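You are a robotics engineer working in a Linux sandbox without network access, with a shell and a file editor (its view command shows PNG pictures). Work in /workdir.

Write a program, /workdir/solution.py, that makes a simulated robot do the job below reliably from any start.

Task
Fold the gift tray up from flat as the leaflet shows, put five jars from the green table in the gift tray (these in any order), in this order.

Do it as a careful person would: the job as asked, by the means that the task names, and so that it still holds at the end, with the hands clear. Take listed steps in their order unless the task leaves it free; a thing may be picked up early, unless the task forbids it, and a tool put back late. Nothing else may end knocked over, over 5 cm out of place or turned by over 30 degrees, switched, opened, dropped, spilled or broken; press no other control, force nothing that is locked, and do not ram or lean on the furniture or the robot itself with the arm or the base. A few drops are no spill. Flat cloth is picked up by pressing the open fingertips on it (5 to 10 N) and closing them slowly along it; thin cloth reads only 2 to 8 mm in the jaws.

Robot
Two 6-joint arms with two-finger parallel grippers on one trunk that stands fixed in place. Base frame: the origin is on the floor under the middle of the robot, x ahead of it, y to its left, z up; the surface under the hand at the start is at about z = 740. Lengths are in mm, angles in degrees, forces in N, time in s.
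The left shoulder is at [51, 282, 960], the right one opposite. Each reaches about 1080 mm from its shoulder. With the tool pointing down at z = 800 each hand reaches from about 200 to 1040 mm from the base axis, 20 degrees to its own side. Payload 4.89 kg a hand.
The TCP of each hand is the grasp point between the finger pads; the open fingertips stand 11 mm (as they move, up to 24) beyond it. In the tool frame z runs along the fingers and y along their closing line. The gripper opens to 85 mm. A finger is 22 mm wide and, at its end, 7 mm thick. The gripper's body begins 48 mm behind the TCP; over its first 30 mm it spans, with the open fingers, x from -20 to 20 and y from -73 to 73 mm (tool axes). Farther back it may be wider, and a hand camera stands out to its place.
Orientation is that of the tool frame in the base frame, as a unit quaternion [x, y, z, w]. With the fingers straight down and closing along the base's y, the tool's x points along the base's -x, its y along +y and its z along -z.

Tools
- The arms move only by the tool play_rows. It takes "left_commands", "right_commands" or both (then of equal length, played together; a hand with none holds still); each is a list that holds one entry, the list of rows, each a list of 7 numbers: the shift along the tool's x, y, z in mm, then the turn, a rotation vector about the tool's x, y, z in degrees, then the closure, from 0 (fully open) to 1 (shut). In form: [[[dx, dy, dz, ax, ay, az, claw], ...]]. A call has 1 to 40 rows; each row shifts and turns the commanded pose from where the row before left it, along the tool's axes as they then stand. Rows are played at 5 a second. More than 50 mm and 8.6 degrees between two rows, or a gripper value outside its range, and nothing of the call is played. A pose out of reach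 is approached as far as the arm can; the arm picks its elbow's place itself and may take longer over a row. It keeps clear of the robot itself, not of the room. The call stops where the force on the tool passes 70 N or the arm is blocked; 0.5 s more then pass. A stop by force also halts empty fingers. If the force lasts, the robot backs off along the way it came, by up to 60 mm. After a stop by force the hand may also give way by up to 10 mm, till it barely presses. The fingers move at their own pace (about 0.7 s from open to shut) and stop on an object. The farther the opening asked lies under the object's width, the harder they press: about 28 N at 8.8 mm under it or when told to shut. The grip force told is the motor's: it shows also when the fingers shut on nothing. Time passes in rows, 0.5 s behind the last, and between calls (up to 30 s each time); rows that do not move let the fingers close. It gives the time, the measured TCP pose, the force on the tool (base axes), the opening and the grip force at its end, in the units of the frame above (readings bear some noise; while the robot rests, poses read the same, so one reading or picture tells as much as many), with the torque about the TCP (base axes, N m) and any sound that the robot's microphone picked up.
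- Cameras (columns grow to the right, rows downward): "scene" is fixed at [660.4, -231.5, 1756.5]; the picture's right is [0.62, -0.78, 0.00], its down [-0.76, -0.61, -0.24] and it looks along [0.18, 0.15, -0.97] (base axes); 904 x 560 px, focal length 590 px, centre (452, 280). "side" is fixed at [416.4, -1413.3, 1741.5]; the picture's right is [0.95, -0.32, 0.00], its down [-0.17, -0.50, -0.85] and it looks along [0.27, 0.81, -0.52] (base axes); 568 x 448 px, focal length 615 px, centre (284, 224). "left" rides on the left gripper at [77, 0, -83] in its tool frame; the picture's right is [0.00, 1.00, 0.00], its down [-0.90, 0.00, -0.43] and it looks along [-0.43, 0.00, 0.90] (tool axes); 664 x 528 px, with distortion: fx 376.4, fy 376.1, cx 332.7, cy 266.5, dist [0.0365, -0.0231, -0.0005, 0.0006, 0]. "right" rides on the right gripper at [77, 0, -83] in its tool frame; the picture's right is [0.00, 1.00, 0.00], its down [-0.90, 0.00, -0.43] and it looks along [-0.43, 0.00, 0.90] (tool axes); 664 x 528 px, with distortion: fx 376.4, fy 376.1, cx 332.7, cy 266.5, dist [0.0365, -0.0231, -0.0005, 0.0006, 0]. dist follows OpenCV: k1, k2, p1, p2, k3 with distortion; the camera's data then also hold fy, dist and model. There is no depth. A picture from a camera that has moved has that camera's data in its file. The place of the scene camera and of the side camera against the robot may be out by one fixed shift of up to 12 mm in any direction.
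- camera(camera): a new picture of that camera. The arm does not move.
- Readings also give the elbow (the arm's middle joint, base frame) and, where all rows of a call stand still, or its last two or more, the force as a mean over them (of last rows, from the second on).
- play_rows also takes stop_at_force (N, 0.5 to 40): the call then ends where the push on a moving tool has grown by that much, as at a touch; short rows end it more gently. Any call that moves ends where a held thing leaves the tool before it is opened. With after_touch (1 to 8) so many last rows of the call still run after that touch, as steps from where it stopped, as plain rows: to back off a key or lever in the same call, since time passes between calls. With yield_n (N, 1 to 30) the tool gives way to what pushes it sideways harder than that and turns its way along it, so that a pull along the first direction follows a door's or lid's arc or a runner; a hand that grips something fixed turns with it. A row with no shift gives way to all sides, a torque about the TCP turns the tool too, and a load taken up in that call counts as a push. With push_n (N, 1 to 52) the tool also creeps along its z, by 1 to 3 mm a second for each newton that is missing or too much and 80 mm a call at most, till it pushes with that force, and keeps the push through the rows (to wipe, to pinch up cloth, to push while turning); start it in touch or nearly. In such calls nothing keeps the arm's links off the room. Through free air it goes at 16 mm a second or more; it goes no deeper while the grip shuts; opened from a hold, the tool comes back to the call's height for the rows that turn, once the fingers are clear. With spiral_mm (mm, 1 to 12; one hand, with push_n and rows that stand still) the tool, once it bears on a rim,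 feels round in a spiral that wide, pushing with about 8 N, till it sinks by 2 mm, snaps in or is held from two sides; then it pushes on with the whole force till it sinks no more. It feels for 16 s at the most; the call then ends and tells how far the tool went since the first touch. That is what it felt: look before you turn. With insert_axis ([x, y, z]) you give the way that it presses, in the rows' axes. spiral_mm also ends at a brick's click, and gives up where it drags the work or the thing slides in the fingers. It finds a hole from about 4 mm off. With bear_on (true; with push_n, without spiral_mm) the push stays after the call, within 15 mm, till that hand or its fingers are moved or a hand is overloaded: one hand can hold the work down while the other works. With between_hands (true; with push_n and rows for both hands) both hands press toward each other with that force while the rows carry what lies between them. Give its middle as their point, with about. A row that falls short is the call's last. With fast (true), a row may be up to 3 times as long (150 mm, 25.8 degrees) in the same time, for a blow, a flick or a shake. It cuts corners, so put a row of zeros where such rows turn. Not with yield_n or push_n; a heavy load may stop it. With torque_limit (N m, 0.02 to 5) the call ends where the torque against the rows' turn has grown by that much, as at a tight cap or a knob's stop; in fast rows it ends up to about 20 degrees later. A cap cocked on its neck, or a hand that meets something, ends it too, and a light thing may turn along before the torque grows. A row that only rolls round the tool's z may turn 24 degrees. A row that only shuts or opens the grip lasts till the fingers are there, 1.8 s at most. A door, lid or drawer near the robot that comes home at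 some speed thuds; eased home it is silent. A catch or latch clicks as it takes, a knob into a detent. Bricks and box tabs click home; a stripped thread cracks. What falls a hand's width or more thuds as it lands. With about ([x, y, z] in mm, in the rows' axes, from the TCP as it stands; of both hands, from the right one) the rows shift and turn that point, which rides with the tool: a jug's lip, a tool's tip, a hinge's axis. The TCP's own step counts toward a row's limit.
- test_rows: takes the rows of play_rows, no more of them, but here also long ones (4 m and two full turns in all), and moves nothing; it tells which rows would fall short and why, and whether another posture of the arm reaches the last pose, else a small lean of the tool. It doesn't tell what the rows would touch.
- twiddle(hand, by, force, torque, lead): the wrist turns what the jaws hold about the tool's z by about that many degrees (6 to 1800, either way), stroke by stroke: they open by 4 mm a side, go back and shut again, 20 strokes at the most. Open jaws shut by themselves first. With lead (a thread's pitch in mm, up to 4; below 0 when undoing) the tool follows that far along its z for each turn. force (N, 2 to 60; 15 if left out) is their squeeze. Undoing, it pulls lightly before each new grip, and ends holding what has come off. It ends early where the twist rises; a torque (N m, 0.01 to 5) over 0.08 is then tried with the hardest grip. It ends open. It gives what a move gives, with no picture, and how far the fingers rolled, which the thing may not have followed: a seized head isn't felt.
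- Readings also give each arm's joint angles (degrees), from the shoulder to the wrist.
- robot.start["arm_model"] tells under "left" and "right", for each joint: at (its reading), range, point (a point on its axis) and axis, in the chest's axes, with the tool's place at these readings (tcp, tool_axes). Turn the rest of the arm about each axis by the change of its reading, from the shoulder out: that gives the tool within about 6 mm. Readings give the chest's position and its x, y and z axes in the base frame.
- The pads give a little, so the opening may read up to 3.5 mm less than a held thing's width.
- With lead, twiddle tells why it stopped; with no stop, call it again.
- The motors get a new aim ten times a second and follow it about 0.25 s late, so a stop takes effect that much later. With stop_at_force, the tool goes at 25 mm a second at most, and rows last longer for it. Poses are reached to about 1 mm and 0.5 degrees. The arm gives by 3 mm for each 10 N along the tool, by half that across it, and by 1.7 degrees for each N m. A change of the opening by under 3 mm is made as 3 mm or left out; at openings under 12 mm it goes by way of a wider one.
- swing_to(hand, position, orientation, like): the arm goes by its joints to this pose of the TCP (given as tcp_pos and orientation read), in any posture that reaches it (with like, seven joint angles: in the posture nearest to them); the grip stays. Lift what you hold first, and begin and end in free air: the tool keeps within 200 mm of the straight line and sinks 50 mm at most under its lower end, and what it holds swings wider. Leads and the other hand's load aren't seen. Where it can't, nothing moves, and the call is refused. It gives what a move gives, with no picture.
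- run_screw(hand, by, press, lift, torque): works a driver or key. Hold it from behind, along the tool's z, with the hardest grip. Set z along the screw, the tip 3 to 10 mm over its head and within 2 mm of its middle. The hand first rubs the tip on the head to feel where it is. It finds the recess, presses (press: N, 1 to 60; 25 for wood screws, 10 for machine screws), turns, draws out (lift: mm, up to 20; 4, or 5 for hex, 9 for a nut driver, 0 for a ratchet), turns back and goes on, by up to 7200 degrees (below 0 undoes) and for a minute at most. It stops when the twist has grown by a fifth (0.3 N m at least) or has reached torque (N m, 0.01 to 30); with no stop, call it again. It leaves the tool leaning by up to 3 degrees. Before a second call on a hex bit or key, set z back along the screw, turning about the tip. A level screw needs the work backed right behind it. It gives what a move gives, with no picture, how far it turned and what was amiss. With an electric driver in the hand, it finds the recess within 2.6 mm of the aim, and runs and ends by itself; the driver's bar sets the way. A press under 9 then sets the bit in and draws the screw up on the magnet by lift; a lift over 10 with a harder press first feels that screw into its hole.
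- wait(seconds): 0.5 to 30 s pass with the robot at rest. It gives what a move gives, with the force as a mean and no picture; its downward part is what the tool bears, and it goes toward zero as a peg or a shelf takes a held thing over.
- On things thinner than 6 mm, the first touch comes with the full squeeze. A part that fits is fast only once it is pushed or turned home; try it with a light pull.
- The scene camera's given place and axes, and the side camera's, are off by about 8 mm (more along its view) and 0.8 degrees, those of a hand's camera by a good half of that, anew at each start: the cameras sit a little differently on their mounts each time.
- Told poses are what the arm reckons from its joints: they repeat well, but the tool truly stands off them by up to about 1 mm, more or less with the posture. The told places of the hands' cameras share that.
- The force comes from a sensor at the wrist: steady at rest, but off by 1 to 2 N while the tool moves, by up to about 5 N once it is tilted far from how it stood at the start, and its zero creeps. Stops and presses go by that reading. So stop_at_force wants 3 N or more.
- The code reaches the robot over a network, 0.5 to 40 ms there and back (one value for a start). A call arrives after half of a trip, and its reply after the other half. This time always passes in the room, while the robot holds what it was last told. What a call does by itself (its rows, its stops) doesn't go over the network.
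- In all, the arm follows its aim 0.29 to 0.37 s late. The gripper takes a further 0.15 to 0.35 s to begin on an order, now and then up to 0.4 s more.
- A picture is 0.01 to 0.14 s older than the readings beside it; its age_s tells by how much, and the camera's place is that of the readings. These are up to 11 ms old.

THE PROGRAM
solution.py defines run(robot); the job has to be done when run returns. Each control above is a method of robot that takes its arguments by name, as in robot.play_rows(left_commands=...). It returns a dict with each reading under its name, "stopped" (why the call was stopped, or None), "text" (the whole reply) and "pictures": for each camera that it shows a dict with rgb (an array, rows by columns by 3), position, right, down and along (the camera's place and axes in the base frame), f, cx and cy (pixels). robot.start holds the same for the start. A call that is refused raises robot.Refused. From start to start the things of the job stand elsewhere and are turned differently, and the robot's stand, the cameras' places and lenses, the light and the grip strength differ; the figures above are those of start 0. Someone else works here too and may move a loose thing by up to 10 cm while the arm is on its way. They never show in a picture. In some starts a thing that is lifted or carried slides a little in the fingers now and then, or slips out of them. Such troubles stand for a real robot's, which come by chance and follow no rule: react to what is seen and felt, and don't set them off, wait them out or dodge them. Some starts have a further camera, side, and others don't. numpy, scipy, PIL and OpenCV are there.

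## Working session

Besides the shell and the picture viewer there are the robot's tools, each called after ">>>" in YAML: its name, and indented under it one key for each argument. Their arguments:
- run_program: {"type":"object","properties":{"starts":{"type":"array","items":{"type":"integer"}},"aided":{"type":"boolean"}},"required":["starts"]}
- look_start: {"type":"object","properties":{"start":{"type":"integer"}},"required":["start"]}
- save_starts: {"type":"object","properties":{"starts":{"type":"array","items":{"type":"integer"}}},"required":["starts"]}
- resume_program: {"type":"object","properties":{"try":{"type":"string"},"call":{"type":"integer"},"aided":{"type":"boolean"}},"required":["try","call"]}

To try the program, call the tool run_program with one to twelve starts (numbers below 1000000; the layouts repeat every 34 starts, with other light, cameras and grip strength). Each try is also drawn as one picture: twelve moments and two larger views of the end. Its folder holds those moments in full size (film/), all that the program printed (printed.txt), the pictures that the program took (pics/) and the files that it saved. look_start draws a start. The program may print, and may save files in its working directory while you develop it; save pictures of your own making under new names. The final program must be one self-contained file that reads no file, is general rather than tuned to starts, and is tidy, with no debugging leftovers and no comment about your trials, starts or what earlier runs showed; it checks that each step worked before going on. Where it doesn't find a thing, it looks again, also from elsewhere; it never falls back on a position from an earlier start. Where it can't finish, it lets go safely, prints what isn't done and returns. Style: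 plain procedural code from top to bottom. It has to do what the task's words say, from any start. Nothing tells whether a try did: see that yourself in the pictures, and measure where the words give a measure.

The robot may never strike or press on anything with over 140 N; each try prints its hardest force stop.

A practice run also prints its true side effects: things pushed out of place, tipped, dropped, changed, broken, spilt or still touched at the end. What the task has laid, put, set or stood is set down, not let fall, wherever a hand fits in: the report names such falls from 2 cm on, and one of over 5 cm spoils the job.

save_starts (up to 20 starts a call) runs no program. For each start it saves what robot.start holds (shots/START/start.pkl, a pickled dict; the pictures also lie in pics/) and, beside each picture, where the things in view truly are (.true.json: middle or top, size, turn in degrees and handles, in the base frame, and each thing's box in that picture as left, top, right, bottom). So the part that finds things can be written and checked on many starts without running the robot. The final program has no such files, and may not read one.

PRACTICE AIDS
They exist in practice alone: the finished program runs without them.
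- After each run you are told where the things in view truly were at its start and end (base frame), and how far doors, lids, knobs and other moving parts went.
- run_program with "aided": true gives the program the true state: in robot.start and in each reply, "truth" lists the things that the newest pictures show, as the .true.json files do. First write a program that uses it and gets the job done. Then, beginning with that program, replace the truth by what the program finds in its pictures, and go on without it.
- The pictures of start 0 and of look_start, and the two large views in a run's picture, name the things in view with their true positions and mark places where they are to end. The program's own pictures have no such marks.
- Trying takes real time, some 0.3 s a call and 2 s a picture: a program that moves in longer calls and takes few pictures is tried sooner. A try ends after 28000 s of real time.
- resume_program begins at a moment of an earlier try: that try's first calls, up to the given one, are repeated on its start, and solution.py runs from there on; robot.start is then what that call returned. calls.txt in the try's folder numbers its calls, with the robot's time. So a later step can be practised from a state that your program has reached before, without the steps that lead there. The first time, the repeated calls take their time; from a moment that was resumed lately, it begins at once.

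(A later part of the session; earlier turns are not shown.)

View /workdir/v/scenes0.png

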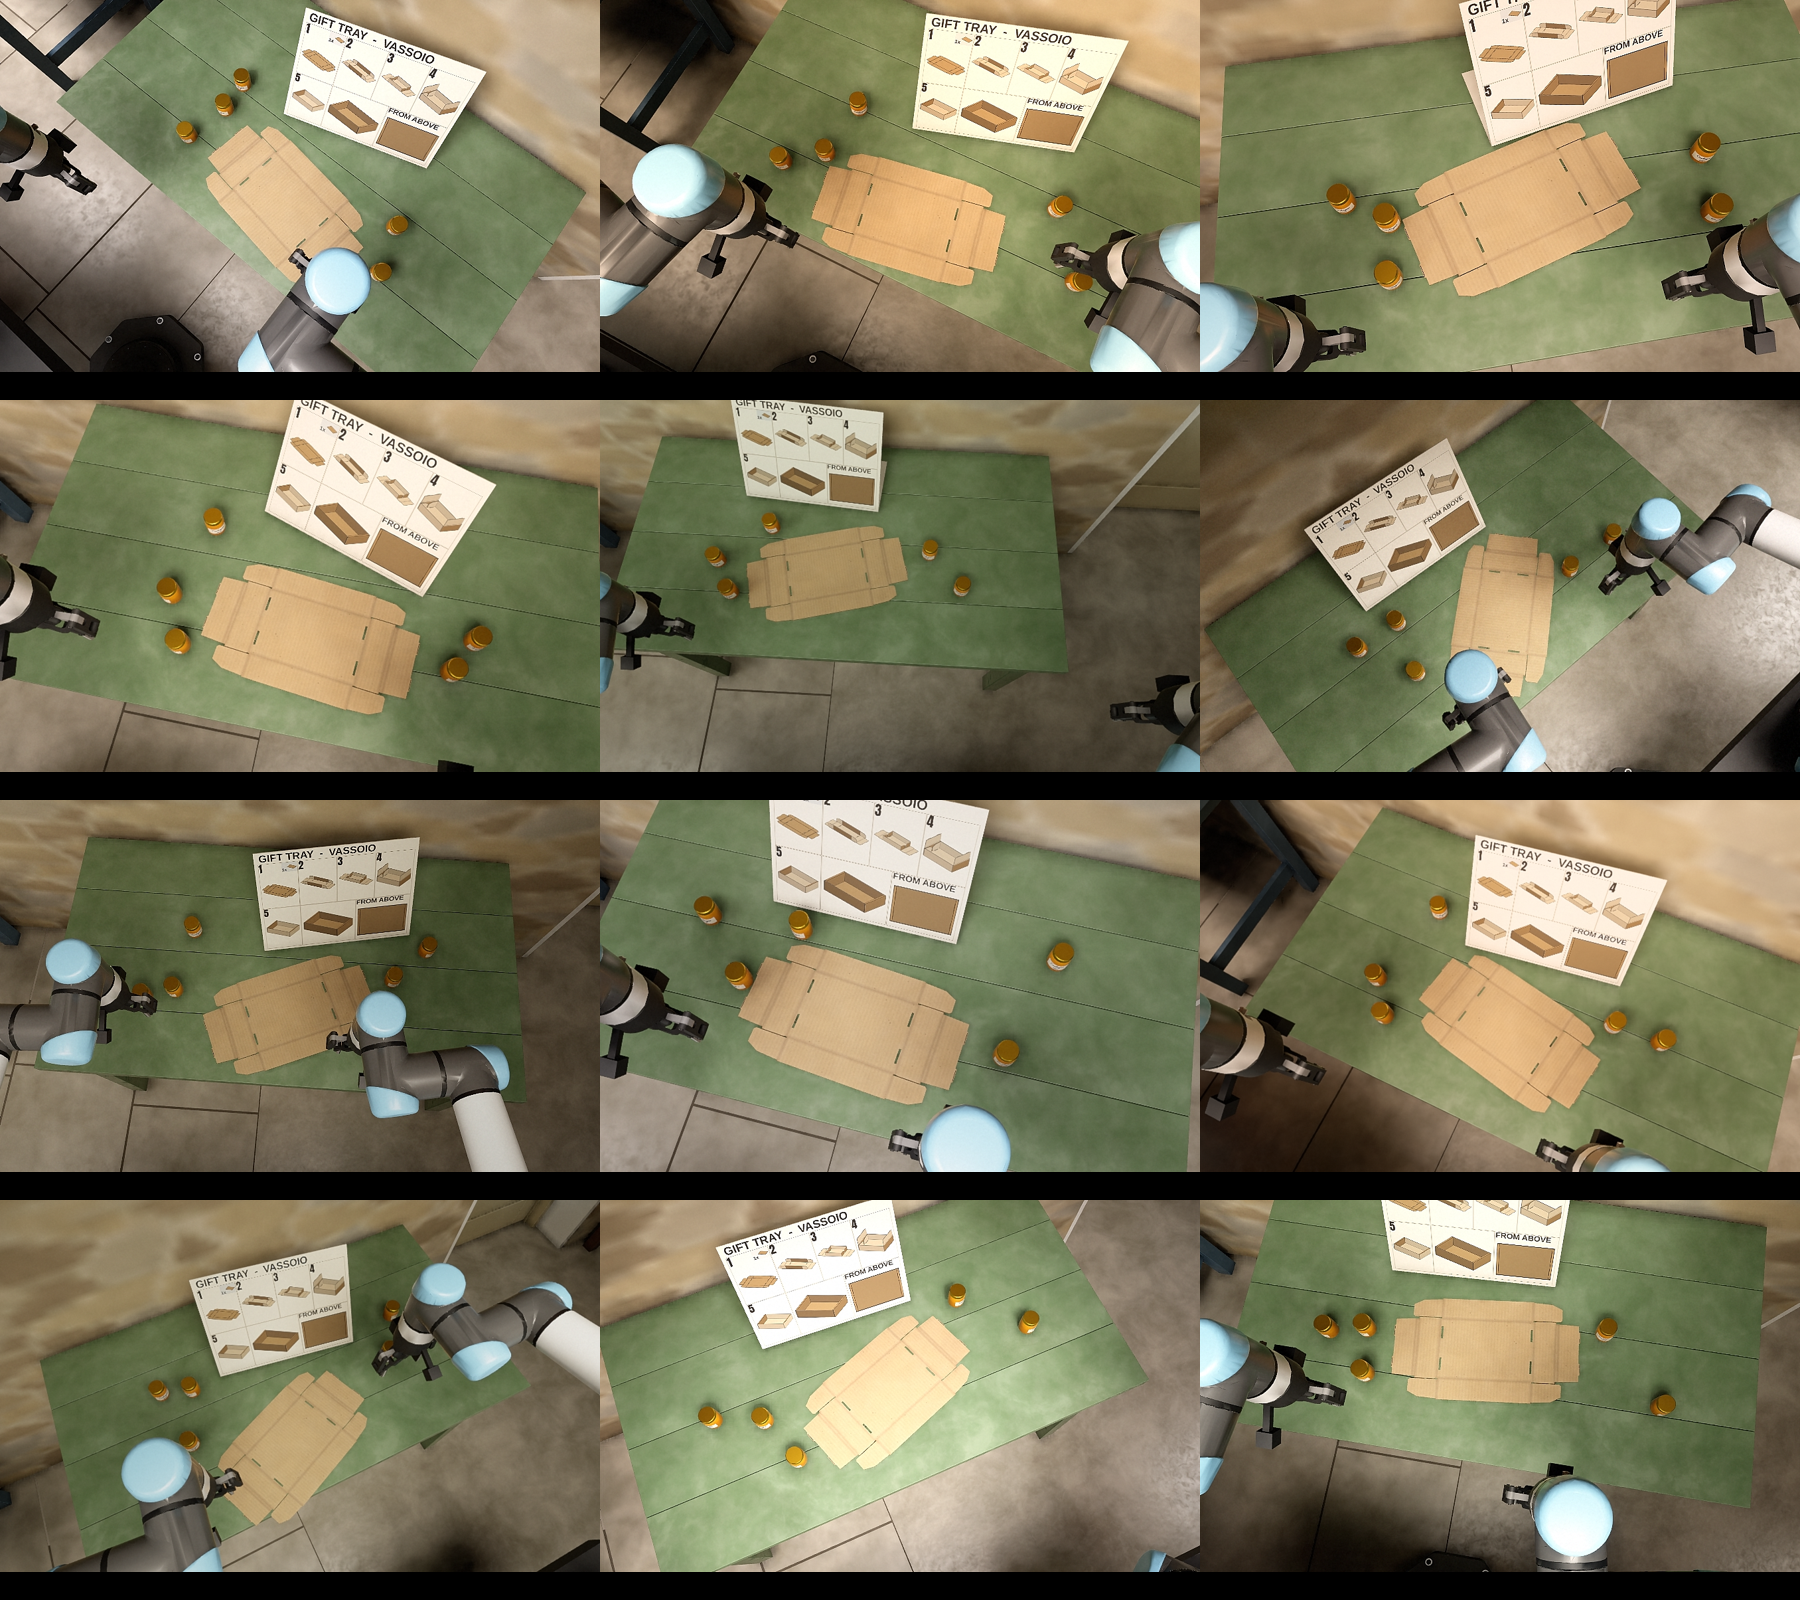

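View /workdir/v/leaf0.png

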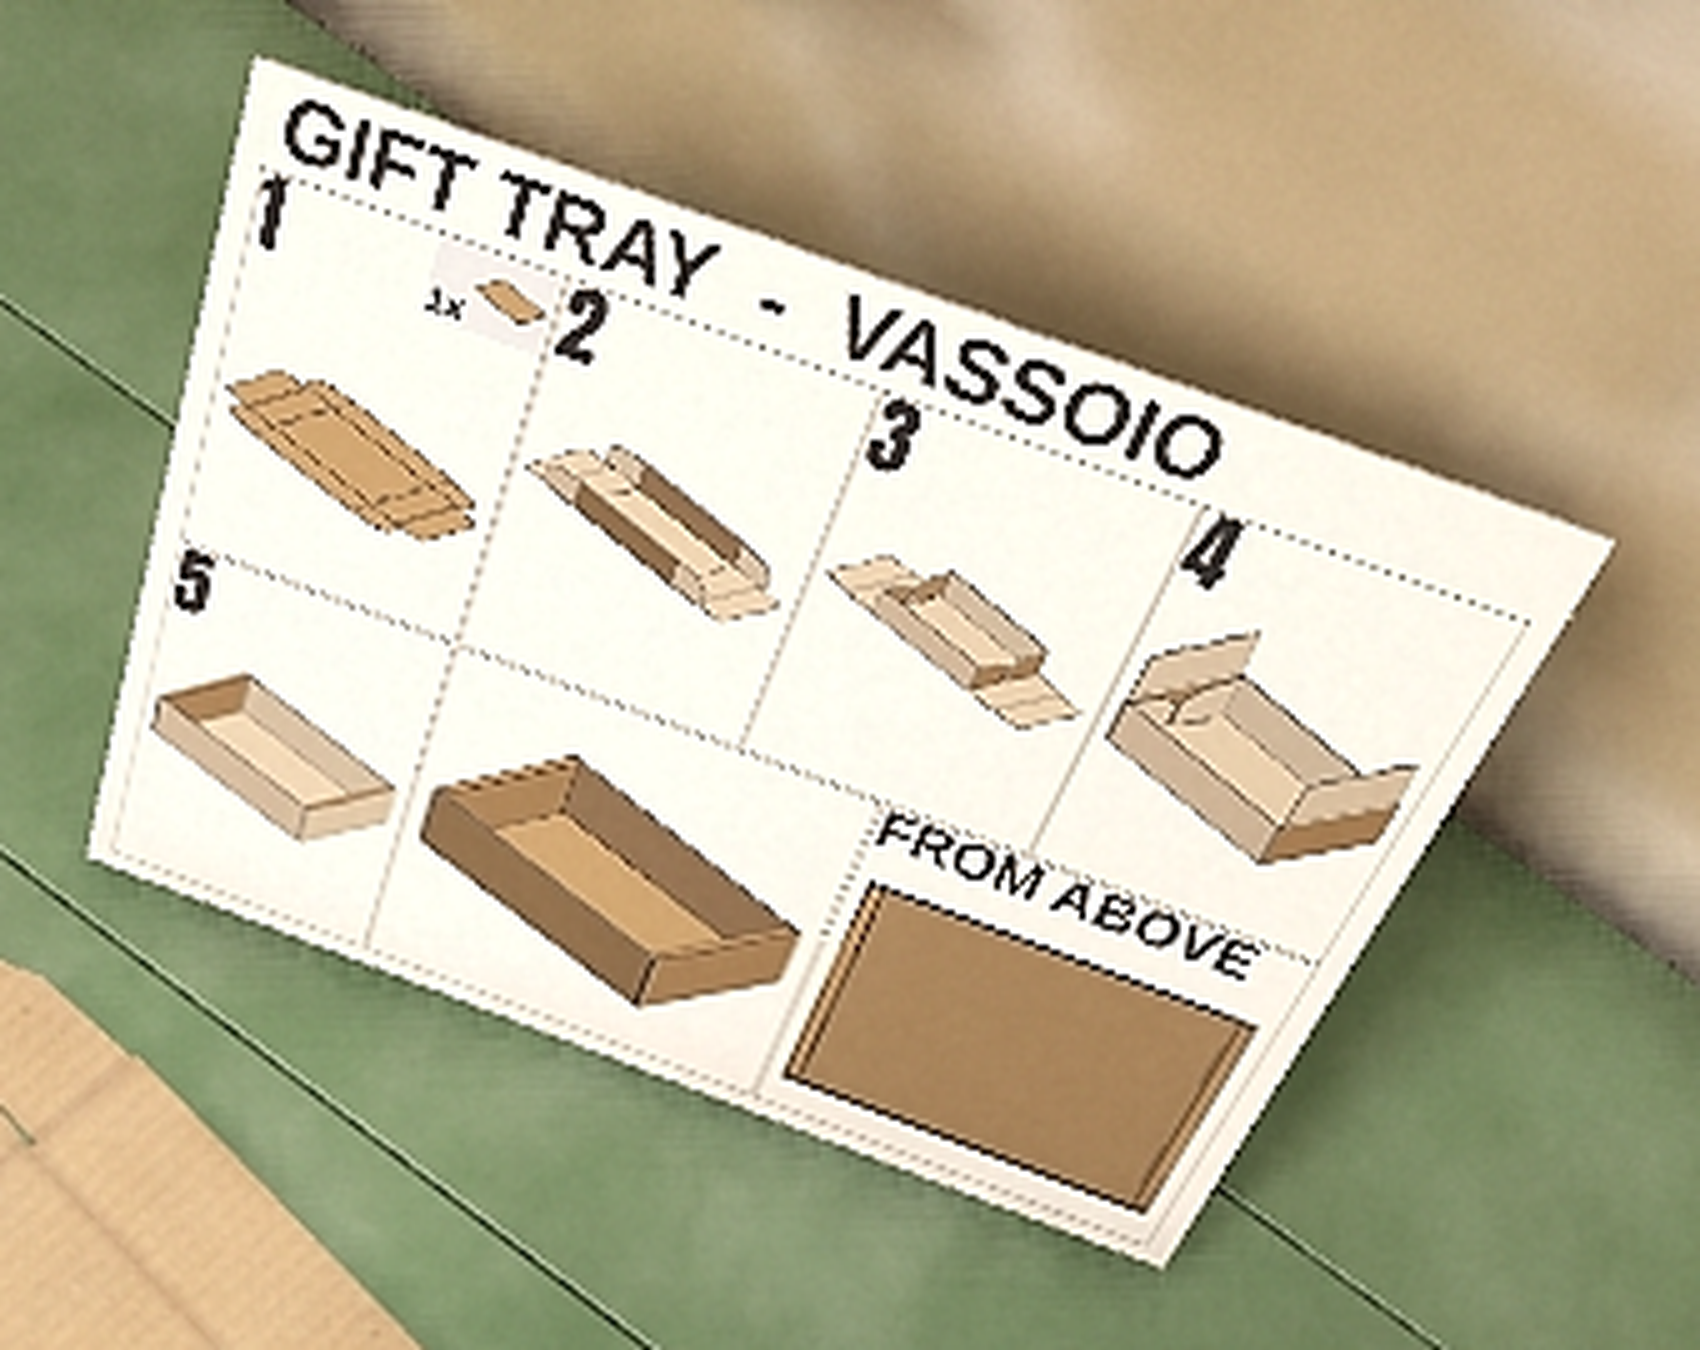

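View /workdir/v/scenes1.png

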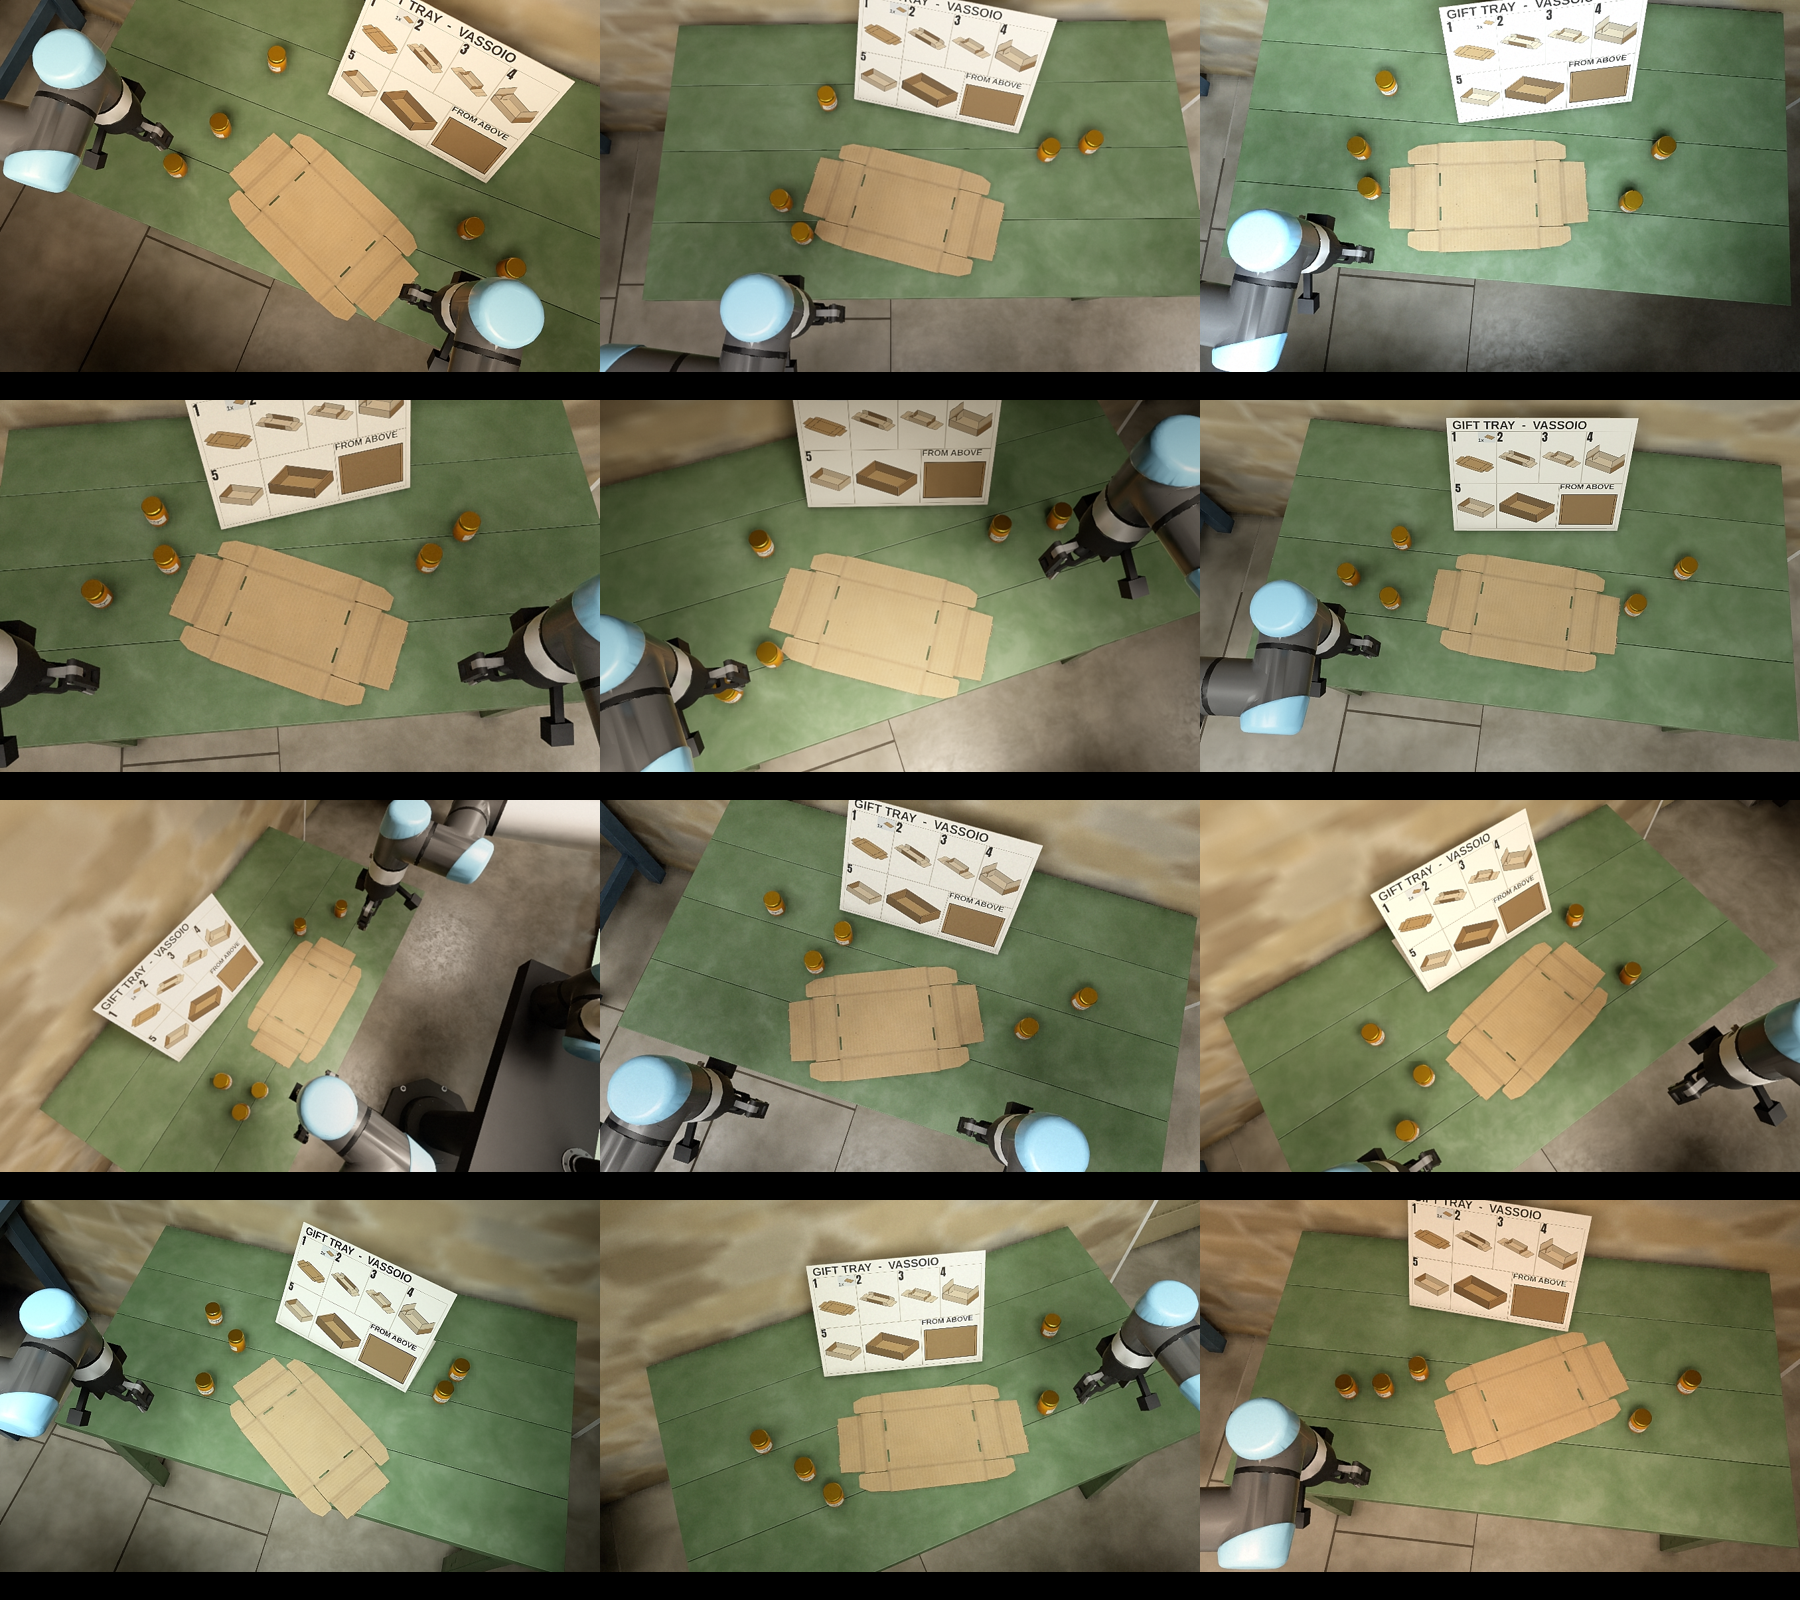

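```bash
cd /workdir && python3 -c "
import importlib
for m in ['mujoco','matplotlib','numba','sklearn','torch','cv2','scipy','numpy']:
    try: print(m, importlib.import_module(m).__version__)
    except Exception as e: print(m,'no')
"; which gcc g++ cc; python3 -c "
import pickle, json, numpy as np, collections
acc=collections.defaultdict(list)
for s in range(34):
    th={}
    for c in ['scene','side','left','right']:
        for t in json.load(open(f'shots/{s}/pics/000_{c}.true.json'))['things']: th[t['name']]=t
    g=th['gift tray']; C=np.array(g['centre'])
    a=np.radians(g['yaw'])
    if 'gift tray front wall' in th and 'gift tray back wall' in th:
        pass
    R=np.array([[np.cos(a),np.sin(a),0],[-np.sin(a),np.cos(a),0],[0,0,1]])
    for n,t in th.items():
        if 'pivot' in t:
            acc[n].append(np.r_[R@(t['centre']-C),R@(t['pivot']-C),R@(t['handles'][0]-C) if 'handles' in t else [0,0,0],t['now'],t['shut_open']])
        elif n.endswith('inside'): acc[n].append(R@(t['top']-C))
np.set_printoptions(precision=1,suppress=True,linewidth=200)
for n in sorted(acc): print(n.ljust(30),len(acc[n]),np.mean(acc[n],0))
for s in range(0,34,3):
    d=pickle.load(open(f'shots/{s}/start.pkl','rb')); print(s,d['left_tcp_pos'],d['right_tcp_pos'],d['left_orientation'],d['left_joint angles'],d['right_joint angles'],d['pictures']['scene']['position'],d['pictures']['scene']['f'],d['pictures']['left']['f'],d['pictures']['left']['rgb'].shape)
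"
```

```text
mujoco 3.10.0
matplotlib no
numba no
sklearn no
torch no
cv2 4.12.0
scipy 1.16.1
numpy 2.3.5
gift tray back wall            12 [  0.1 103.2   0.    0.1  76.4   0.    0.    0.    0.    0.   90.    0. ]
gift tray front wall           17 [  -0.1 -103.2    0.     0.   -76.5    0.     0.     0.     0.     0.    90.     0. ]
gift tray inside               34 [0.1 3.9 2. ]
gift tray left back ear        15 [-149.   102.2    0.  -114.5  104.     0.  -178.9   98.2    0.     0.    90.     0. ]
gift tray left front ear       22 [-149.3 -102.     0.  -114.8 -103.8    0.  -179.2  -97.9    0.     0.    90.     0. ]
gift tray left inner wall      25 [-204.2   -0.     0.  -178.     0.     0.  -222.4    0.     0.     0.    90.     0. ]
gift tray left outer wall      24 [-144.9   -0.1    0.  -118.3   -0.1    0.     0.     0.     0.     0.    90.     0. ]
gift tray left wall top        25 [-174.8    0.     0.  -171.2   -0.1    0.     0.     0.     0.     0.    90.     0. ]
gift tray right back ear       18 [149.4 101.9   0.1 114.9 103.6   0.  179.5  97.6   0.1   0.   90.    0. ]
gift tray right front ear      20 [ 149.4 -101.9    0.   114.9 -103.7    0.   179.4  -98.     0.     0.    90.     0. ]
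gift tray right inner wall     23 [204.1   0.    0.  178.   -0.    0.  222.4  -0.1   0.    0.   90.    0. ]
gift tray right outer wall     21 [145.   -0.1   0.  118.4  -0.2   0.    0.    0.    0.    0.   90.    0. ]
gift tray right wall top       23 [175.   -0.    0.  171.4  -0.1   0.    0.    0.    0.    0.   90.    0. ]
0 [539.7, 255.1, 974.8] [691.4, -277.9, 1013.5] [0.0, 1.0, 0.001, 0.0] [3.7, 4.6, 0.0, 110.6, 115.2, 90.1, 3.7] [0.8, 21.3, 0.0, 83.6, 105.0, 90.0, 0.8] [ 660.4 -231.5 1756.5] 590.1 376.4 (528, 664, 3)
3 [649.6, 352.3, 1043.3] [512.3, -227.0, 1027.0] [-0.001, 1.0, 0.0, 0.0] [-6.5, 13.1, 0.0, 90.0, 103.1, 90.0, -6.5] [7.4, -0.1, 0.0, 107.3, 107.1, 90.1, 7.4] [ 553.8  -33.1 1730.3] 690.3 376.4 (528, 664, 3)
6 [659.9, 320.6, 1051.8] [612.0, -177.0, 1034.1] [0.001, 1.0, 0.0, 0.0] [-3.3, 14.8, 0.0, 86.6, 101.3, 90.0, -3.4] [10.9, 14.7, 0.0, 89.3, 104.0, 90.0, 10.9] [ 378.1  -50.7 2096.5] 769.3 376.4 (528, 664, 3)
9 [609.5, 238.0, 1039.5] [713.0, -257.9, 995.2] [0.003, 1.0, 0.0, 0.001] [4.9, 11.2, 0.0, 93.0, 104.3, 90.0, 4.7] [2.5, 25.4, 0.0, 80.4, 105.8, 90.0, 2.5] [ 449.3  114.1 1779.5] 577.5 376.4 (528, 664, 3)
12 [696.8, 364.5, 1007.3] [616.7, -226.6, 994.5] [0.0, 1.0, 0.0, 0.0] [-7.2, 20.4, 0.0, 85.8, 106.2, 90.0, -7.2] [6.0, 14.5, 0.0, 95.7, 110.2, 90.0, 6.1] [ 542.2    0.1 1848.5] 747.0 376.4 (528, 664, 3)
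15 [603.4, 323.1, 1078.4] [580.4, -258.5, 1046.9] [0.0, 1.0, -0.001, 0.001] [-4.0, 6.5, 0.0, 92.6, 99.2, 89.9, -4.0] [3.0, 6.5, 0.0, 97.3, 103.7, 90.0, 3.1] [ 471.4    8.4 1729.7] 765.7 376.4 (528, 664, 3)
18 [593.8, 205.2, 995.2] [686.9, -273.4, 1036.9] [0.0, 1.0, 0.0, 0.0] [8.4, 12.6, 0.0, 98.0, 110.6, 90.0, 8.4] [1.2, 20.1, 0.0, 81.7, 101.8, 90.0, 1.2] [ 619.8  230.2 1704.9] 448.5 376.4 (528, 664, 3)
21 [567.9, 328.3, 1077.0] [396.2, -600.8, 1040.0] [0.001, 1.0, 0.0, 0.001] [-4.9, 1.5, 0.0, 98.1, 99.7, 90.0, -4.9] [-48.8, -17.1, 0.0, 119.5, 102.3, 90.0, -48.8] [ 319.6 -101.2 1885. ] 711.4 376.4 (528, 664, 3)
24 [513.9, 223.8, 1079.6] [593.9, -306.9, 1078.2] [0.001, 1.0, 0.0, 0.0] [7.6, -1.5, 0.0, 100.8, 99.3, 90.0, 7.6] [-2.2, 5.7, 0.0, 93.4, 99.1, 90.0, -2.2] [ 472.8  177.6 1706.3] 517.0 376.4 (528, 664, 3)
27 [391.9, 627.6, 1017.7] [637.8, -286.3, 1038.7] [0.0, 1.0, 0.0, 0.0] [-52.1, -14.7, 0.0, 121.2, 106.4, 90.0, -52.1] [0.0, 13.2, 0.0, 90.5, 103.7, 90.0, 0.1] [ 484.8   62.2 1954.4] 769.3 376.4 (528, 664, 3)
30 [525.0, 195.2, 1044.9] [372.8, -648.5, 1040.9] [0.001, 1.0, 0.0, -0.001] [10.7, 2.6, 0.0, 101.9, 104.4, 90.0, 10.7] [-56.3, -16.3, 0.0, 118.8, 102.5, 90.0, -56.3] [ 259.2 -334.4 2190.5] 769.3 376.4 (528, 664, 3)
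33 [554.2, 332.6, 1041.7] [535.2, -165.4, 1064.3] [0.001, 1.0, 0.0, 0.0] [-5.5, 0.6, 0.0, 104.3, 105.0, 90.0, -5.6] [13.8, 5.1, 0.0, 96.2, 101.3, 90.0, 13.8] [ 587.3 -284.4 1735.4] 580.3 376.4 (528, 664, 3)which: no gcc in (/usr/local/sbin:/usr/local/bin:/usr/sbin:/usr/bin:/sbin:/bin)
which: no g++ in (/usr/local/sbin:/usr/local/bin:/usr/sbin:/usr/bin:/sbin:/bin)
which: no cc in (/usr/local/sbin:/usr/local/bin:/usr/sbin:/usr/bin:/sbin:/bin)
```

```bash
mkdir -p /workdir/dev && cd /workdir && cat > dev/lib.py <<'EOF'
import numpy as np
from scipy.spatial.transform import Rotation as Rot
np.set_printoptions(precision=1, suppress=True, linewidth=200)
S = {}
HANDS = ("left", "right")
Z = np.array([0., 0., 1.])

def unit(v):
    v = np.asarray(v, float); return v / np.linalg.norm(v)

def rot(axis, deg):
    return Rot.from_rotvec(unit(axis) * np.radians(deg)).as_matrix()

def frame(z, x):
    z = unit(z); x = np.asarray(x, float); x = unit(x - z * (x @ z))
    return np.column_stack([x, np.cross(z, x), z])

def meas(h, r=None):
    r = r or S["last"]
    return np.array(r[h + "_tcp_pos"], float), Rot.from_quat(r[h + "_orientation"]).as_matrix()

def init(robot):
    S["robot"] = robot; S["last"] = robot.start
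    S["cmd"] = {h: meas(h) for h in HANDS}
    S["claw"] = {h: float(np.clip(1 - robot.start[h + "_gripper_width"] / 85., 0, 1)) for h in HANDS}
    S["truth"] = {}
    S["n"] = 0
    note(robot.start)

def note(r):
    S["last"] = r
    t = r.get("truth")
    if t:
        if isinstance(t, dict): t = t.get("things", t)
        S["things"] = t
        for x in t:
            S["truth"][x["name"]] = x

def rows_for(h, poses):
    p, R = S["cmd"][h]; out = []
    for q, Q, c in poses:
        out.append([*(R.T @ (q - p)), *np.degrees(Rot.from_matrix(R.T @ Q).as_rotvec()), c]); p, R = q, Q
    return [[float(v) for v in r] for r in out]

def dense(h, way, mm, deg, n_min=1):
    p, R = S["cmd"][h]; c = S["claw"][h]; out = []
    for w in way:
        q = p if w[0] is None else np.asarray(w[0], float); Q = R if w[1] is None else w[1]
        c = w[2] if len(w) > 2 else c
        a = Rot.from_matrix(R.T @ Q).as_rotvec()
        n = max(n_min, int(np.ceil(max(np.linalg.norm(q - p) / mm, np.degrees(np.linalg.norm(a)) / deg))))
        for k in range(1, n + 1):
            out.append((p + (q - p) * k / n, R @ Rot.from_rotvec(a * k / n).as_matrix(), c))
        p, R = q, Q
    return out

def move(mm=40, deg=8, rest=0, **kw):
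    ways = {h: dense(h, kw.pop(h), mm, deg) for h in HANDS if h in kw}
    n = max(len(w) for w in ways.values()) + rest
    for w in ways.values():
        w += [w[-1]] * (n - len(w))
    for i in range(0, n, 40):
        a = {h + "_commands": [rows_for(h, w[i:i + 40])] for h, w in ways.items()}
        r = S["robot"].play_rows(**a, **kw); note(r); S["n"] += 1
        for h, w in ways.items():
            e = w[i:i + 40][-1]
            S["claw"][h] = e[2]
            S["cmd"][h] = meas(h) if (r["stopped"] or S.get("resync")) else e[:2]
        if r["stopped"]:
            print("  STOP:", r["stopped"]); break
    return r

def show(tag, h=None):
    r = S["last"]
    for k in ([h] if h else HANDS):
        p, R = meas(k); q, Q = S["cmd"][k]
        print(f"{tag} {k[0]} t={r['time_s']:.1f} p={p} d={p-q} da={np.degrees(Rot.from_matrix(R@Q.T).as_rotvec())} F={np.array(r[k+'_wrist_force'])} w={r[k+'_gripper_width']} g={r[k+'_finger_force']}")

def cam(c):
    r = S["robot"].camera(camera=c); note(r); S["n"] += 1
    return r["pictures"][c]

def angles():
    return " ".join(f"{''.join(w[0] for w in x['name'].split()[2:])}={x['now']:.0f}" for x in sorted(S["things"], key=lambda x: x["name"]) if "now" in x)
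EOF
cat > dev/e1.py <<'EOF'

def run(robot):
    init(robot)
    print(type(robot.start["truth"]), str(robot.start["truth"])[:300])
    g = S["truth"]["gift tray"]; C = np.array(g["centre"]); a = np.radians(g["yaw"])
    u = np.array([np.cos(a), np.sin(a), 0]); u *= np.sign(u[1]); v = np.cross(u, Z)
    D = frame(-Z, -v)
    r = move(right=[(C - 130 * u + 170 * Z - 10 * v, D)])
    print(r["text"]); print(r.keys(), r["pictures"].keys())
    show("a")
    cam("right")
    move(right=[(C - 130 * u + 250 * Z - 10 * v, frame(rot(u, 25) @ -Z, -v))]); show("b")
    cam("right")
    # view of the left gripper from the right camera
    move(left=[([700, 120, 900], frame(-Z, [0, 1, 0]))], right=[([700, -130, 960], frame([0, 1, -0.0], [0, 0, -1.]) )]); show("c")
    cam("right")
    move(left=[(None, None, 1.0)], rest=5); cam("right"); show("d")
    move(left=[(None, frame(-Z, [-1, 0, 0]), 1.0)]); cam("right"); cam("side")
    move(right=[([650, -330, 1000], D)]); show("e")
    move(left=[(C + 40 * Z + 50 * u, D)]); show("f")
    r = move(left=[(C + 10 * Z + 50 * u, D)], mm=2, stop_at_force=4); print(r["text"]); show("g")
    r = move(left=[(None, None)], rest=3); show("h")
    p = S["cmd"]["left"][0]
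    for k in range(1, 4):
        move(left=[(p - k * Z, None)], rest=3); show("i", "left")
    move(left=[(p + 50 * Z, None)], rest=3); show("j", "left")
    r = robot.test_rows(left_commands=[[[0, 0, -100, 0, 0, 0, 1], [-500, 0, 0, 0, 0, 0, 1]]]); print(r)
EOF
cat dev/lib.py dev/e1.py > solution.py
```

```text
(no output)
```

>>> run_program:
  starts: [14]
  aided: true

```text
start 14: the program crashed; ended at 13 s after 8 calls; force stops 0; side effects: none; picture: runs/003_start14/film.png
truly, at the start (base frame, mm): gift tray middle [810.0, -1.0, 741.0], turned 97.0 degrees; jar middle [890.0, 307.0, 769.0], turned -118.0 degrees; gift tray inside top [806.0, -1.0, 743.0], turned 97.0 degrees; jar middle [948.0, -398.0, 769.0], turned -76.0 degrees; jar middle [816.0, -327.0, 769.0], turned -86.0 degrees; jar middle [1055.0, 264.0, 769.0], turned -55.0 degrees; jar middle [797.0, 270.0, 769.0], turned -99.0 degrees; gift tray right back ear middle [691.0, 136.0, 741.0], turned to 0.0 degrees (shut 90.0, open 0.0); gift tray right inner wall middle [786.0, 202.0, 741.0], turned to 0.0 degrees (shut 90.0, open 0.0); gift tray right wall top middle [790.0, 173.0, 741.0], turned to 0.0 degrees (shut 90.0, open 0.0); gift tray right outer wall middle [793.0, 143.0, 741.0], turned to 0.0 degrees (shut 90.0, open 0.0); gift tray back wall middle [708.0, -13.0, 741.0], turned to 0.0 degrees (shut 90.0, open 0.0); gift tray right front ear middle [894.0, 160.0, 741.0], turned to 0.0 degrees (shut 90.0, open 0.0)
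truly, at the end (base frame, mm): gift tray middle [810.0, -1.0, 741.0], turned 97.0 degrees; jar middle [890.0, 307.0, 769.0], turned -118.0 degrees; gift tray inside top [806.0, -1.0, 743.0], turned 97.0 degrees; jar middle [948.0, -398.0, 769.0], turned -76.0 degrees; jar middle [816.0, -327.0, 769.0], turned -86.0 degrees; jar middle [1055.0, 264.0, 769.0], turned -55.0 degrees; jar middle [797.0, 270.0, 769.0], turned -99.0 degrees; gift tray right back ear middle [691.0, 136.0, 741.0], turned to 0.0 degrees (shut 90.0, open 0.0); gift tray left back ear middle [727.0, -161.0, 741.0], turned to 0.0 degrees (shut 90.0, open 0.0); gift tray right outer wall middle [793.0, 143.0, 741.0], turned to 0.0 degrees (shut 90.0, open 0.0); gift tray right wall top middle [790.0, 173.0, 741.0], turned to 0.0 degrees (shut 90.0, open 0.0); gift tray right inner wall middle [786.0, 202.0, 741.0], turned to 0.0 degrees (shut 90.0, open 0.0); gift tray back wall middle [708.0, -13.0, 741.0], turned to 0.0 degrees (shut 90.0, open 0.0); gift tray left outer wall middle [827.0, -145.0, 741.0], turned to 0.0 degrees (shut 90.0, open 0.0); gift tray left wall top middle [831.0, -174.0, 741.0], turned to 0.0 degrees (shut 90.0, open 0.0); gift tray left inner wall middle [834.0, -203.0, 741.0], turned to 0.0 degrees (shut 90.0, open 0.0)
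truly, parts that move: gift tray right back ear turns from 90 (shut) to 0 (open) degrees: 0 at the start, 0 to 0 on the way, 0 at the end; gift tray right inner wall turns from 90 (shut) to 0 (open) degrees: 0 at the start, 0 to 0 on the way, 0 at the end; gift tray right wall top turns from 90 (shut) to 0 (open) degrees: 0 at the start, 0 to 0 on the way, 0 at the end; gift tray right outer wall turns from 90 (shut) to 0 (open) degrees: 0 at the start, 0 to 0 on the way, 0 at the end; gift tray back wall turns from 90 (shut) to 0 (open) degrees: 0 at the start, 0 to 0 on the way, 0 at the end; gift tray right front ear turns from 90 (shut) to 0 (open) degrees: 0 at the start, 0 to 0 on the way, 0 at the end; gift tray left outer wall turns from 90 (shut) to 0 (open) degrees: 0 at the start, 0 to 0 on the way, 0 at the end; gift tray left wall top turns from 90 (shut) to 0 (open) degrees: 0 at the start, 0 to 0 on the way, 0 at the end
e: [-0.1, -0.3, 0.4]
left_wrist_torque: [0.04, -0.02, -0.01]
left_gripper_width: 85.1
left_finger_force: 0.1
left_joint angles: [4.7, 14.8, 0.0, 90.4, 105.1, 90.0, 4.6]
left_elbow: [166.8, 404.1, 1371.0]
right_tcp_pos: [815.9, -131.3, 910.1]
right_orientation: [-0.062, 0.998, -0.002, 0.0]
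right_wrist_force: [0.0, -0.4, 0.2]
right_wrist_torque: [0.06, 0.0, -0.01]
right_gripper_width: 85.1
right_finger_force: 0.1
right_joint angles: [11.4, 48.2, 0.0, 55.2, 103.4, 90.2, 4.3]
right_elbow: [369.2, -349.9, 1243.1]
right joints allow a turn about the tool's z of: [170.0, -180.0]
chest position: [0.1, 0.0, 959.9]
chest axes: [[1.0, 0.0002, 0.0], [-0.0002, 1.0, 0.0], [0.0, 0.0, 1.0]]
dict_keys(['stopped', 'text', 'time_s', 'left_tcp_pos', 'left_orientation', 'left_wrist_force', 'left_wrist_torque', 'left_gripper_width', 'left_finger_force', 'left_joint angles', 'left_elbow', 'right_tcp_pos', 'right_orientation', 'right_wrist_force', 'right_wrist_torque', 'right_gripper_width', 'right_finger_force', 'right_joint angles', 'right_elbow', "right joints allow a turn about the tool's z of", 'chest position', 'chest axes', 'truth', 'pictures']) dict_keys([])
a l t=4.1 p=[ 634.   238.8 1026.6] d=[0.  0.1 0. ] da=[0. 0. 0.] F=[-0.1 -0.3  0.4] w=85.1 g=0.1
a r t=4.1 p=[ 815.9 -131.3  910.1] d=[-0.  -0.1 -0.9] da=[-0.2 -0.   0.1] F=[ 0.  -0.4  0.2] w=85.1 g=0.1
b l t=5.5 p=[ 634.   238.7 1026.6] d=[0. 0. 0.] da=[0. 0. 0.] F=[-0.1 -0.3  0.2] w=85.1 g=0.0
b r t=5.5 p=[ 816.3 -131.5  965.2] d=[  0.4  -0.3 -25.8] da=[ 1.1 -8.1  0.2] F=[-0.9 -0.6  0.2] w=85.1 g=0.1
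c l t=10.0 p=[699.9 120.  900. ] d=[-0.1  0.   0. ] da=[ 0.2 -0.2  0.2] F=[-0.2 -0.5  0.2] w=85.1 g=0.1
c r t=10.0 p=[ 711.  -129.8  920.9] d=[ 11.    0.2 -39.1] da=[-3.2 -4.1 -2.9] F=[1.5 1.  0.6] w=85.1 g=0.0
Traceback (most recent call last):
  File "solution.py", line 101, in run
    move(left=[(None, None, 1.0)], rest=5); cam("right"); show("d")
                                                          ~~~~^^^^^
  File "solution.py", line 76, in show
    p, R = meas(k); q, Q = S["cmd"][k]
           ~~~~^^^
  File "solution.py", line 20, in meas
    return np.array(r[h + "_tcp_pos"], float), Rot.from_quat(r[h + "_orientation"]).as_matrix()
                    ~^^^^^^^^^^^^^^^^
KeyError: 'left_tcp_pos'
```

```bash
cd /workdir && ls runs/003_start14 runs/003_start14/pics; head -c 700 runs/003_start14/printed.txt; cat runs/003_start14/calls.txt | cut -c1-200
```

```text
runs/003_start14:
calls.txt
film
film.png
pics
printed.txt
solution.py

runs/003_start14/pics:
000_left.json
000_left.png
000_right.json
000_right.png
000_scene.json
000_scene.png
000_side.json
000_side.png
002_right.json
002_right.png
005_right.json
005_right.png
007_right.json
007_right.png
010_right.json
010_right.png
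<class 'list'> [{'name': 'gift tray', 'centre': [810.0, -1.0, 741.0], 'size': [236.0, 153.0, 3.0], 'yaw': 97.0, 'tilt': 0, 'foot_top_z': [740.0, 743.0]}, {'name': 'jar', 'centre': [890.0, 307.0, 769.0], 'size': [44.0, 44.0, 58.0], 'yaw': -118.0, 'tilt': 0, 'foot_top_z': [740.0, 798.0]}, {'name': 'gift tray inside'
time_s: 4.1
left_tcp_pos: [634.0, 238.8, 1026.6]
left_orientation: [0.0, 1.0, 0.0, 0.0]
left_wrist_force: [-0.1, -0.3, 0.4]
left_wrist_torque: [0.04, -0.02, -0.01]
left_gripper_width: 85.1
left_finger_force: 0.1
left_joint angles: [4.7, 14.8, 0.0, 90.4, 105.1, 90.0, 4.6]
left_elbow: [166.8, 404.1, 1371.0]
right_tcp_pos: [815.9, -131.3, 910.1]
right_orientation: [-0.062, 0.998, -0.01 4.1 s play_rows
2 4.1 s camera
3 5.5 s play_rows
4 5.6 s camera
5 10.0 s play_rows
6 10.0 s camera
7 12.9 s play_rows
8 12.9 s camera
```

```bash
cd /workdir && cat > dev/mont.py <<'EOF'
import sys
from PIL import Image, ImageDraw
# mont.py out cols width files...  (file may end in :l,t,r,b)
out, cols, w = sys.argv[1], int(sys.argv[2]), int(sys.argv[3])
ims = []
for f in sys.argv[4:]:
    crop = None
    if ':' in f: f, c = f.split(':'); crop = tuple(map(int, c.split(',')))
    im = Image.open(f).convert('RGB')
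    if crop: im = im.crop(crop)
    im = im.resize((w, round(im.height * w / im.width)), Image.LANCZOS)
    ImageDraw.Draw(im).text((3, 3), f.split('/')[-1], fill=(255, 255, 0)); ims.append(im)
h = max(i.height for i in ims); rows = (len(ims) + cols - 1) // cols
W = Image.new('RGB', (cols * w, rows * h))
for i, im in enumerate(ims): W.paste(im, (i % cols * w, i // cols * h))
W.save(out)
EOF
P=runs/003_start14/pics; python3 dev/mont.py v/a.png 2 664 $P/002_right.png $P/005_right.png $P/007_right.png $P/010_right.png
```

```text
(no output)
```

View /workdir/v/a.png

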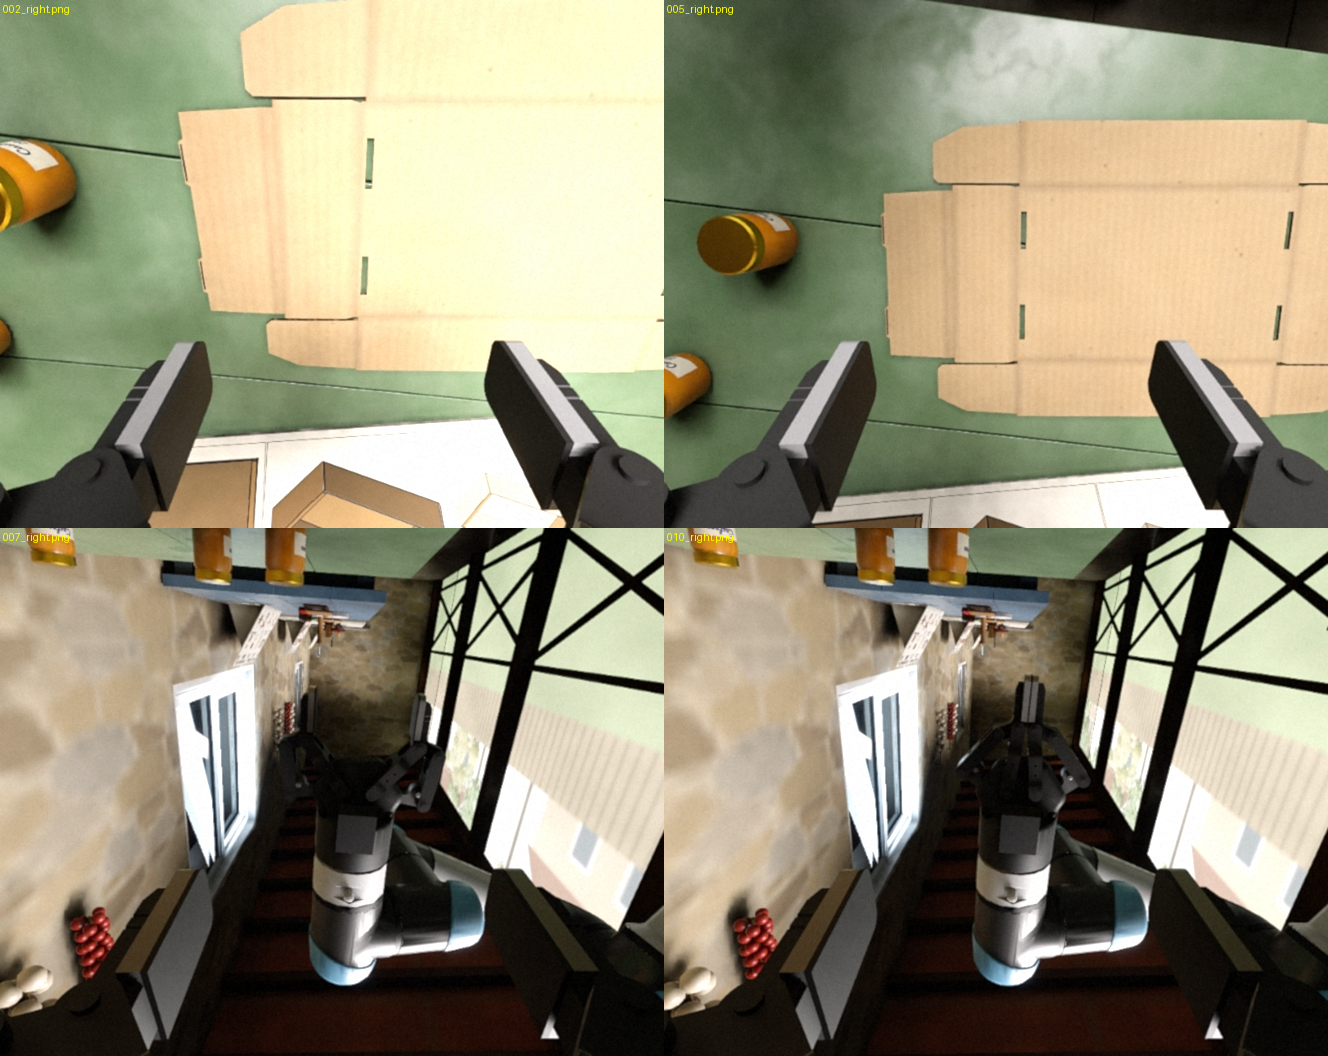

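```bash
cd /workdir && python3 - <<'EOF'
s=open('dev/lib.py').read()
s=s.replace('''    S["last"] = r
    t = r''','''    if "left_tcp_pos" in r: S["last"] = r
    t = r''')
s+='''
def true_tray():
    g = S["truth"]["gift tray"]; a = (g["yaw"] % 180) - 90
    S["T"] = rot(Z, a); S["C"] = np.array([g["centre"][0], g["centre"][1], 740.])
    return S["C"], a

def P(a, b, z):
    return S["C"] + S["T"] @ np.array([a, b, z], float)

def loc(p):
    return S["T"].T @ (p - S["C"])

def tool(pitch=0, roll=0, spin=0):
    "pitch: points away from robot; roll: points to +b; spin about own axis"
    return S["T"] @ rot([1, 0, 0], roll) @ rot([0, 1, 0], -pitch) @ rot(Z, spin) @ np.diag([-1., 1, -1])

def tip(p, R, off=(0, 0, 24)):
    return (p - R @ np.array(off, float), R)

def st(tag, h, off=(0, 0, 24)):
    r = S["last"]; p, R = meas(h); q, Q = S["cmd"][h]
    print(f"{tag} {h[0]} tip={loc(p + R @ np.array(off, float))} d={S['T'].T @ (p-q)} F={S['T'].T @ np.array(r[h+'_wrist_force'])} | {angles()}", r.get("sound", ""))
'''
open('dev/lib.py','w').write(s)
EOF
cat > dev/e2.py <<'EOF'

def run(robot):
    init(robot); print(true_tray())
    L = tool(15, -25); R = tool(0, 0)
    move(left=[(*tip(P(0, 80, 60), L), 1)], right=[(*tip(P(-150, -70, 60), R), 1)], rest=3); show("a")
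    cam("scene")
    move(left=[tip(P(0, 80, 15), L)], right=[tip(P(-150, -70, 10), R)], rest=2)
    r = move(right=[tip(P(-150, -70, -10), R)], mm=1, stop_at_force=4); st("touch", "right")
    move(right=[(None, None)], rest=3); st("still", "right")
    p = S["cmd"]["right"][0]
    move(right=[(p - Z, None)], rest=3); st("-1", "right")
    move(right=[(p + Z, None)], rest=3); st("+1", "right")
    move(right=[(p + 2 * Z, None)], rest=3); st("+2", "right")
    r = move(left=[(None, None)], rest=8, push_n=15, bear_on=True); print(r["text"][:300]); st("hold", "left")
    z0 = loc(p)[2] - 24
    for a in [-143, -142, -141, -140, -139, -138]:
        move(right=[tip(P(a, -70, z0 + 1.2), R)], rest=3); st(f"a{a}", "right")
    for z in [3, 5, 8, 12, 16, 20]:
        a = -76.5 - np.sqrt(53.5 ** 2 - (z - 1) ** 2) - 11 + 3
        move(right=[tip(P(a, -70, z0 + z), R)], rest=3); st(f"z{z}", "right")
    st("hold", "left")
    cam("side"); cam("right"); print(S["truth"]["gift tray"])
EOF
cat dev/lib.py dev/e2.py > solution.py
```

```text
(no output)
```

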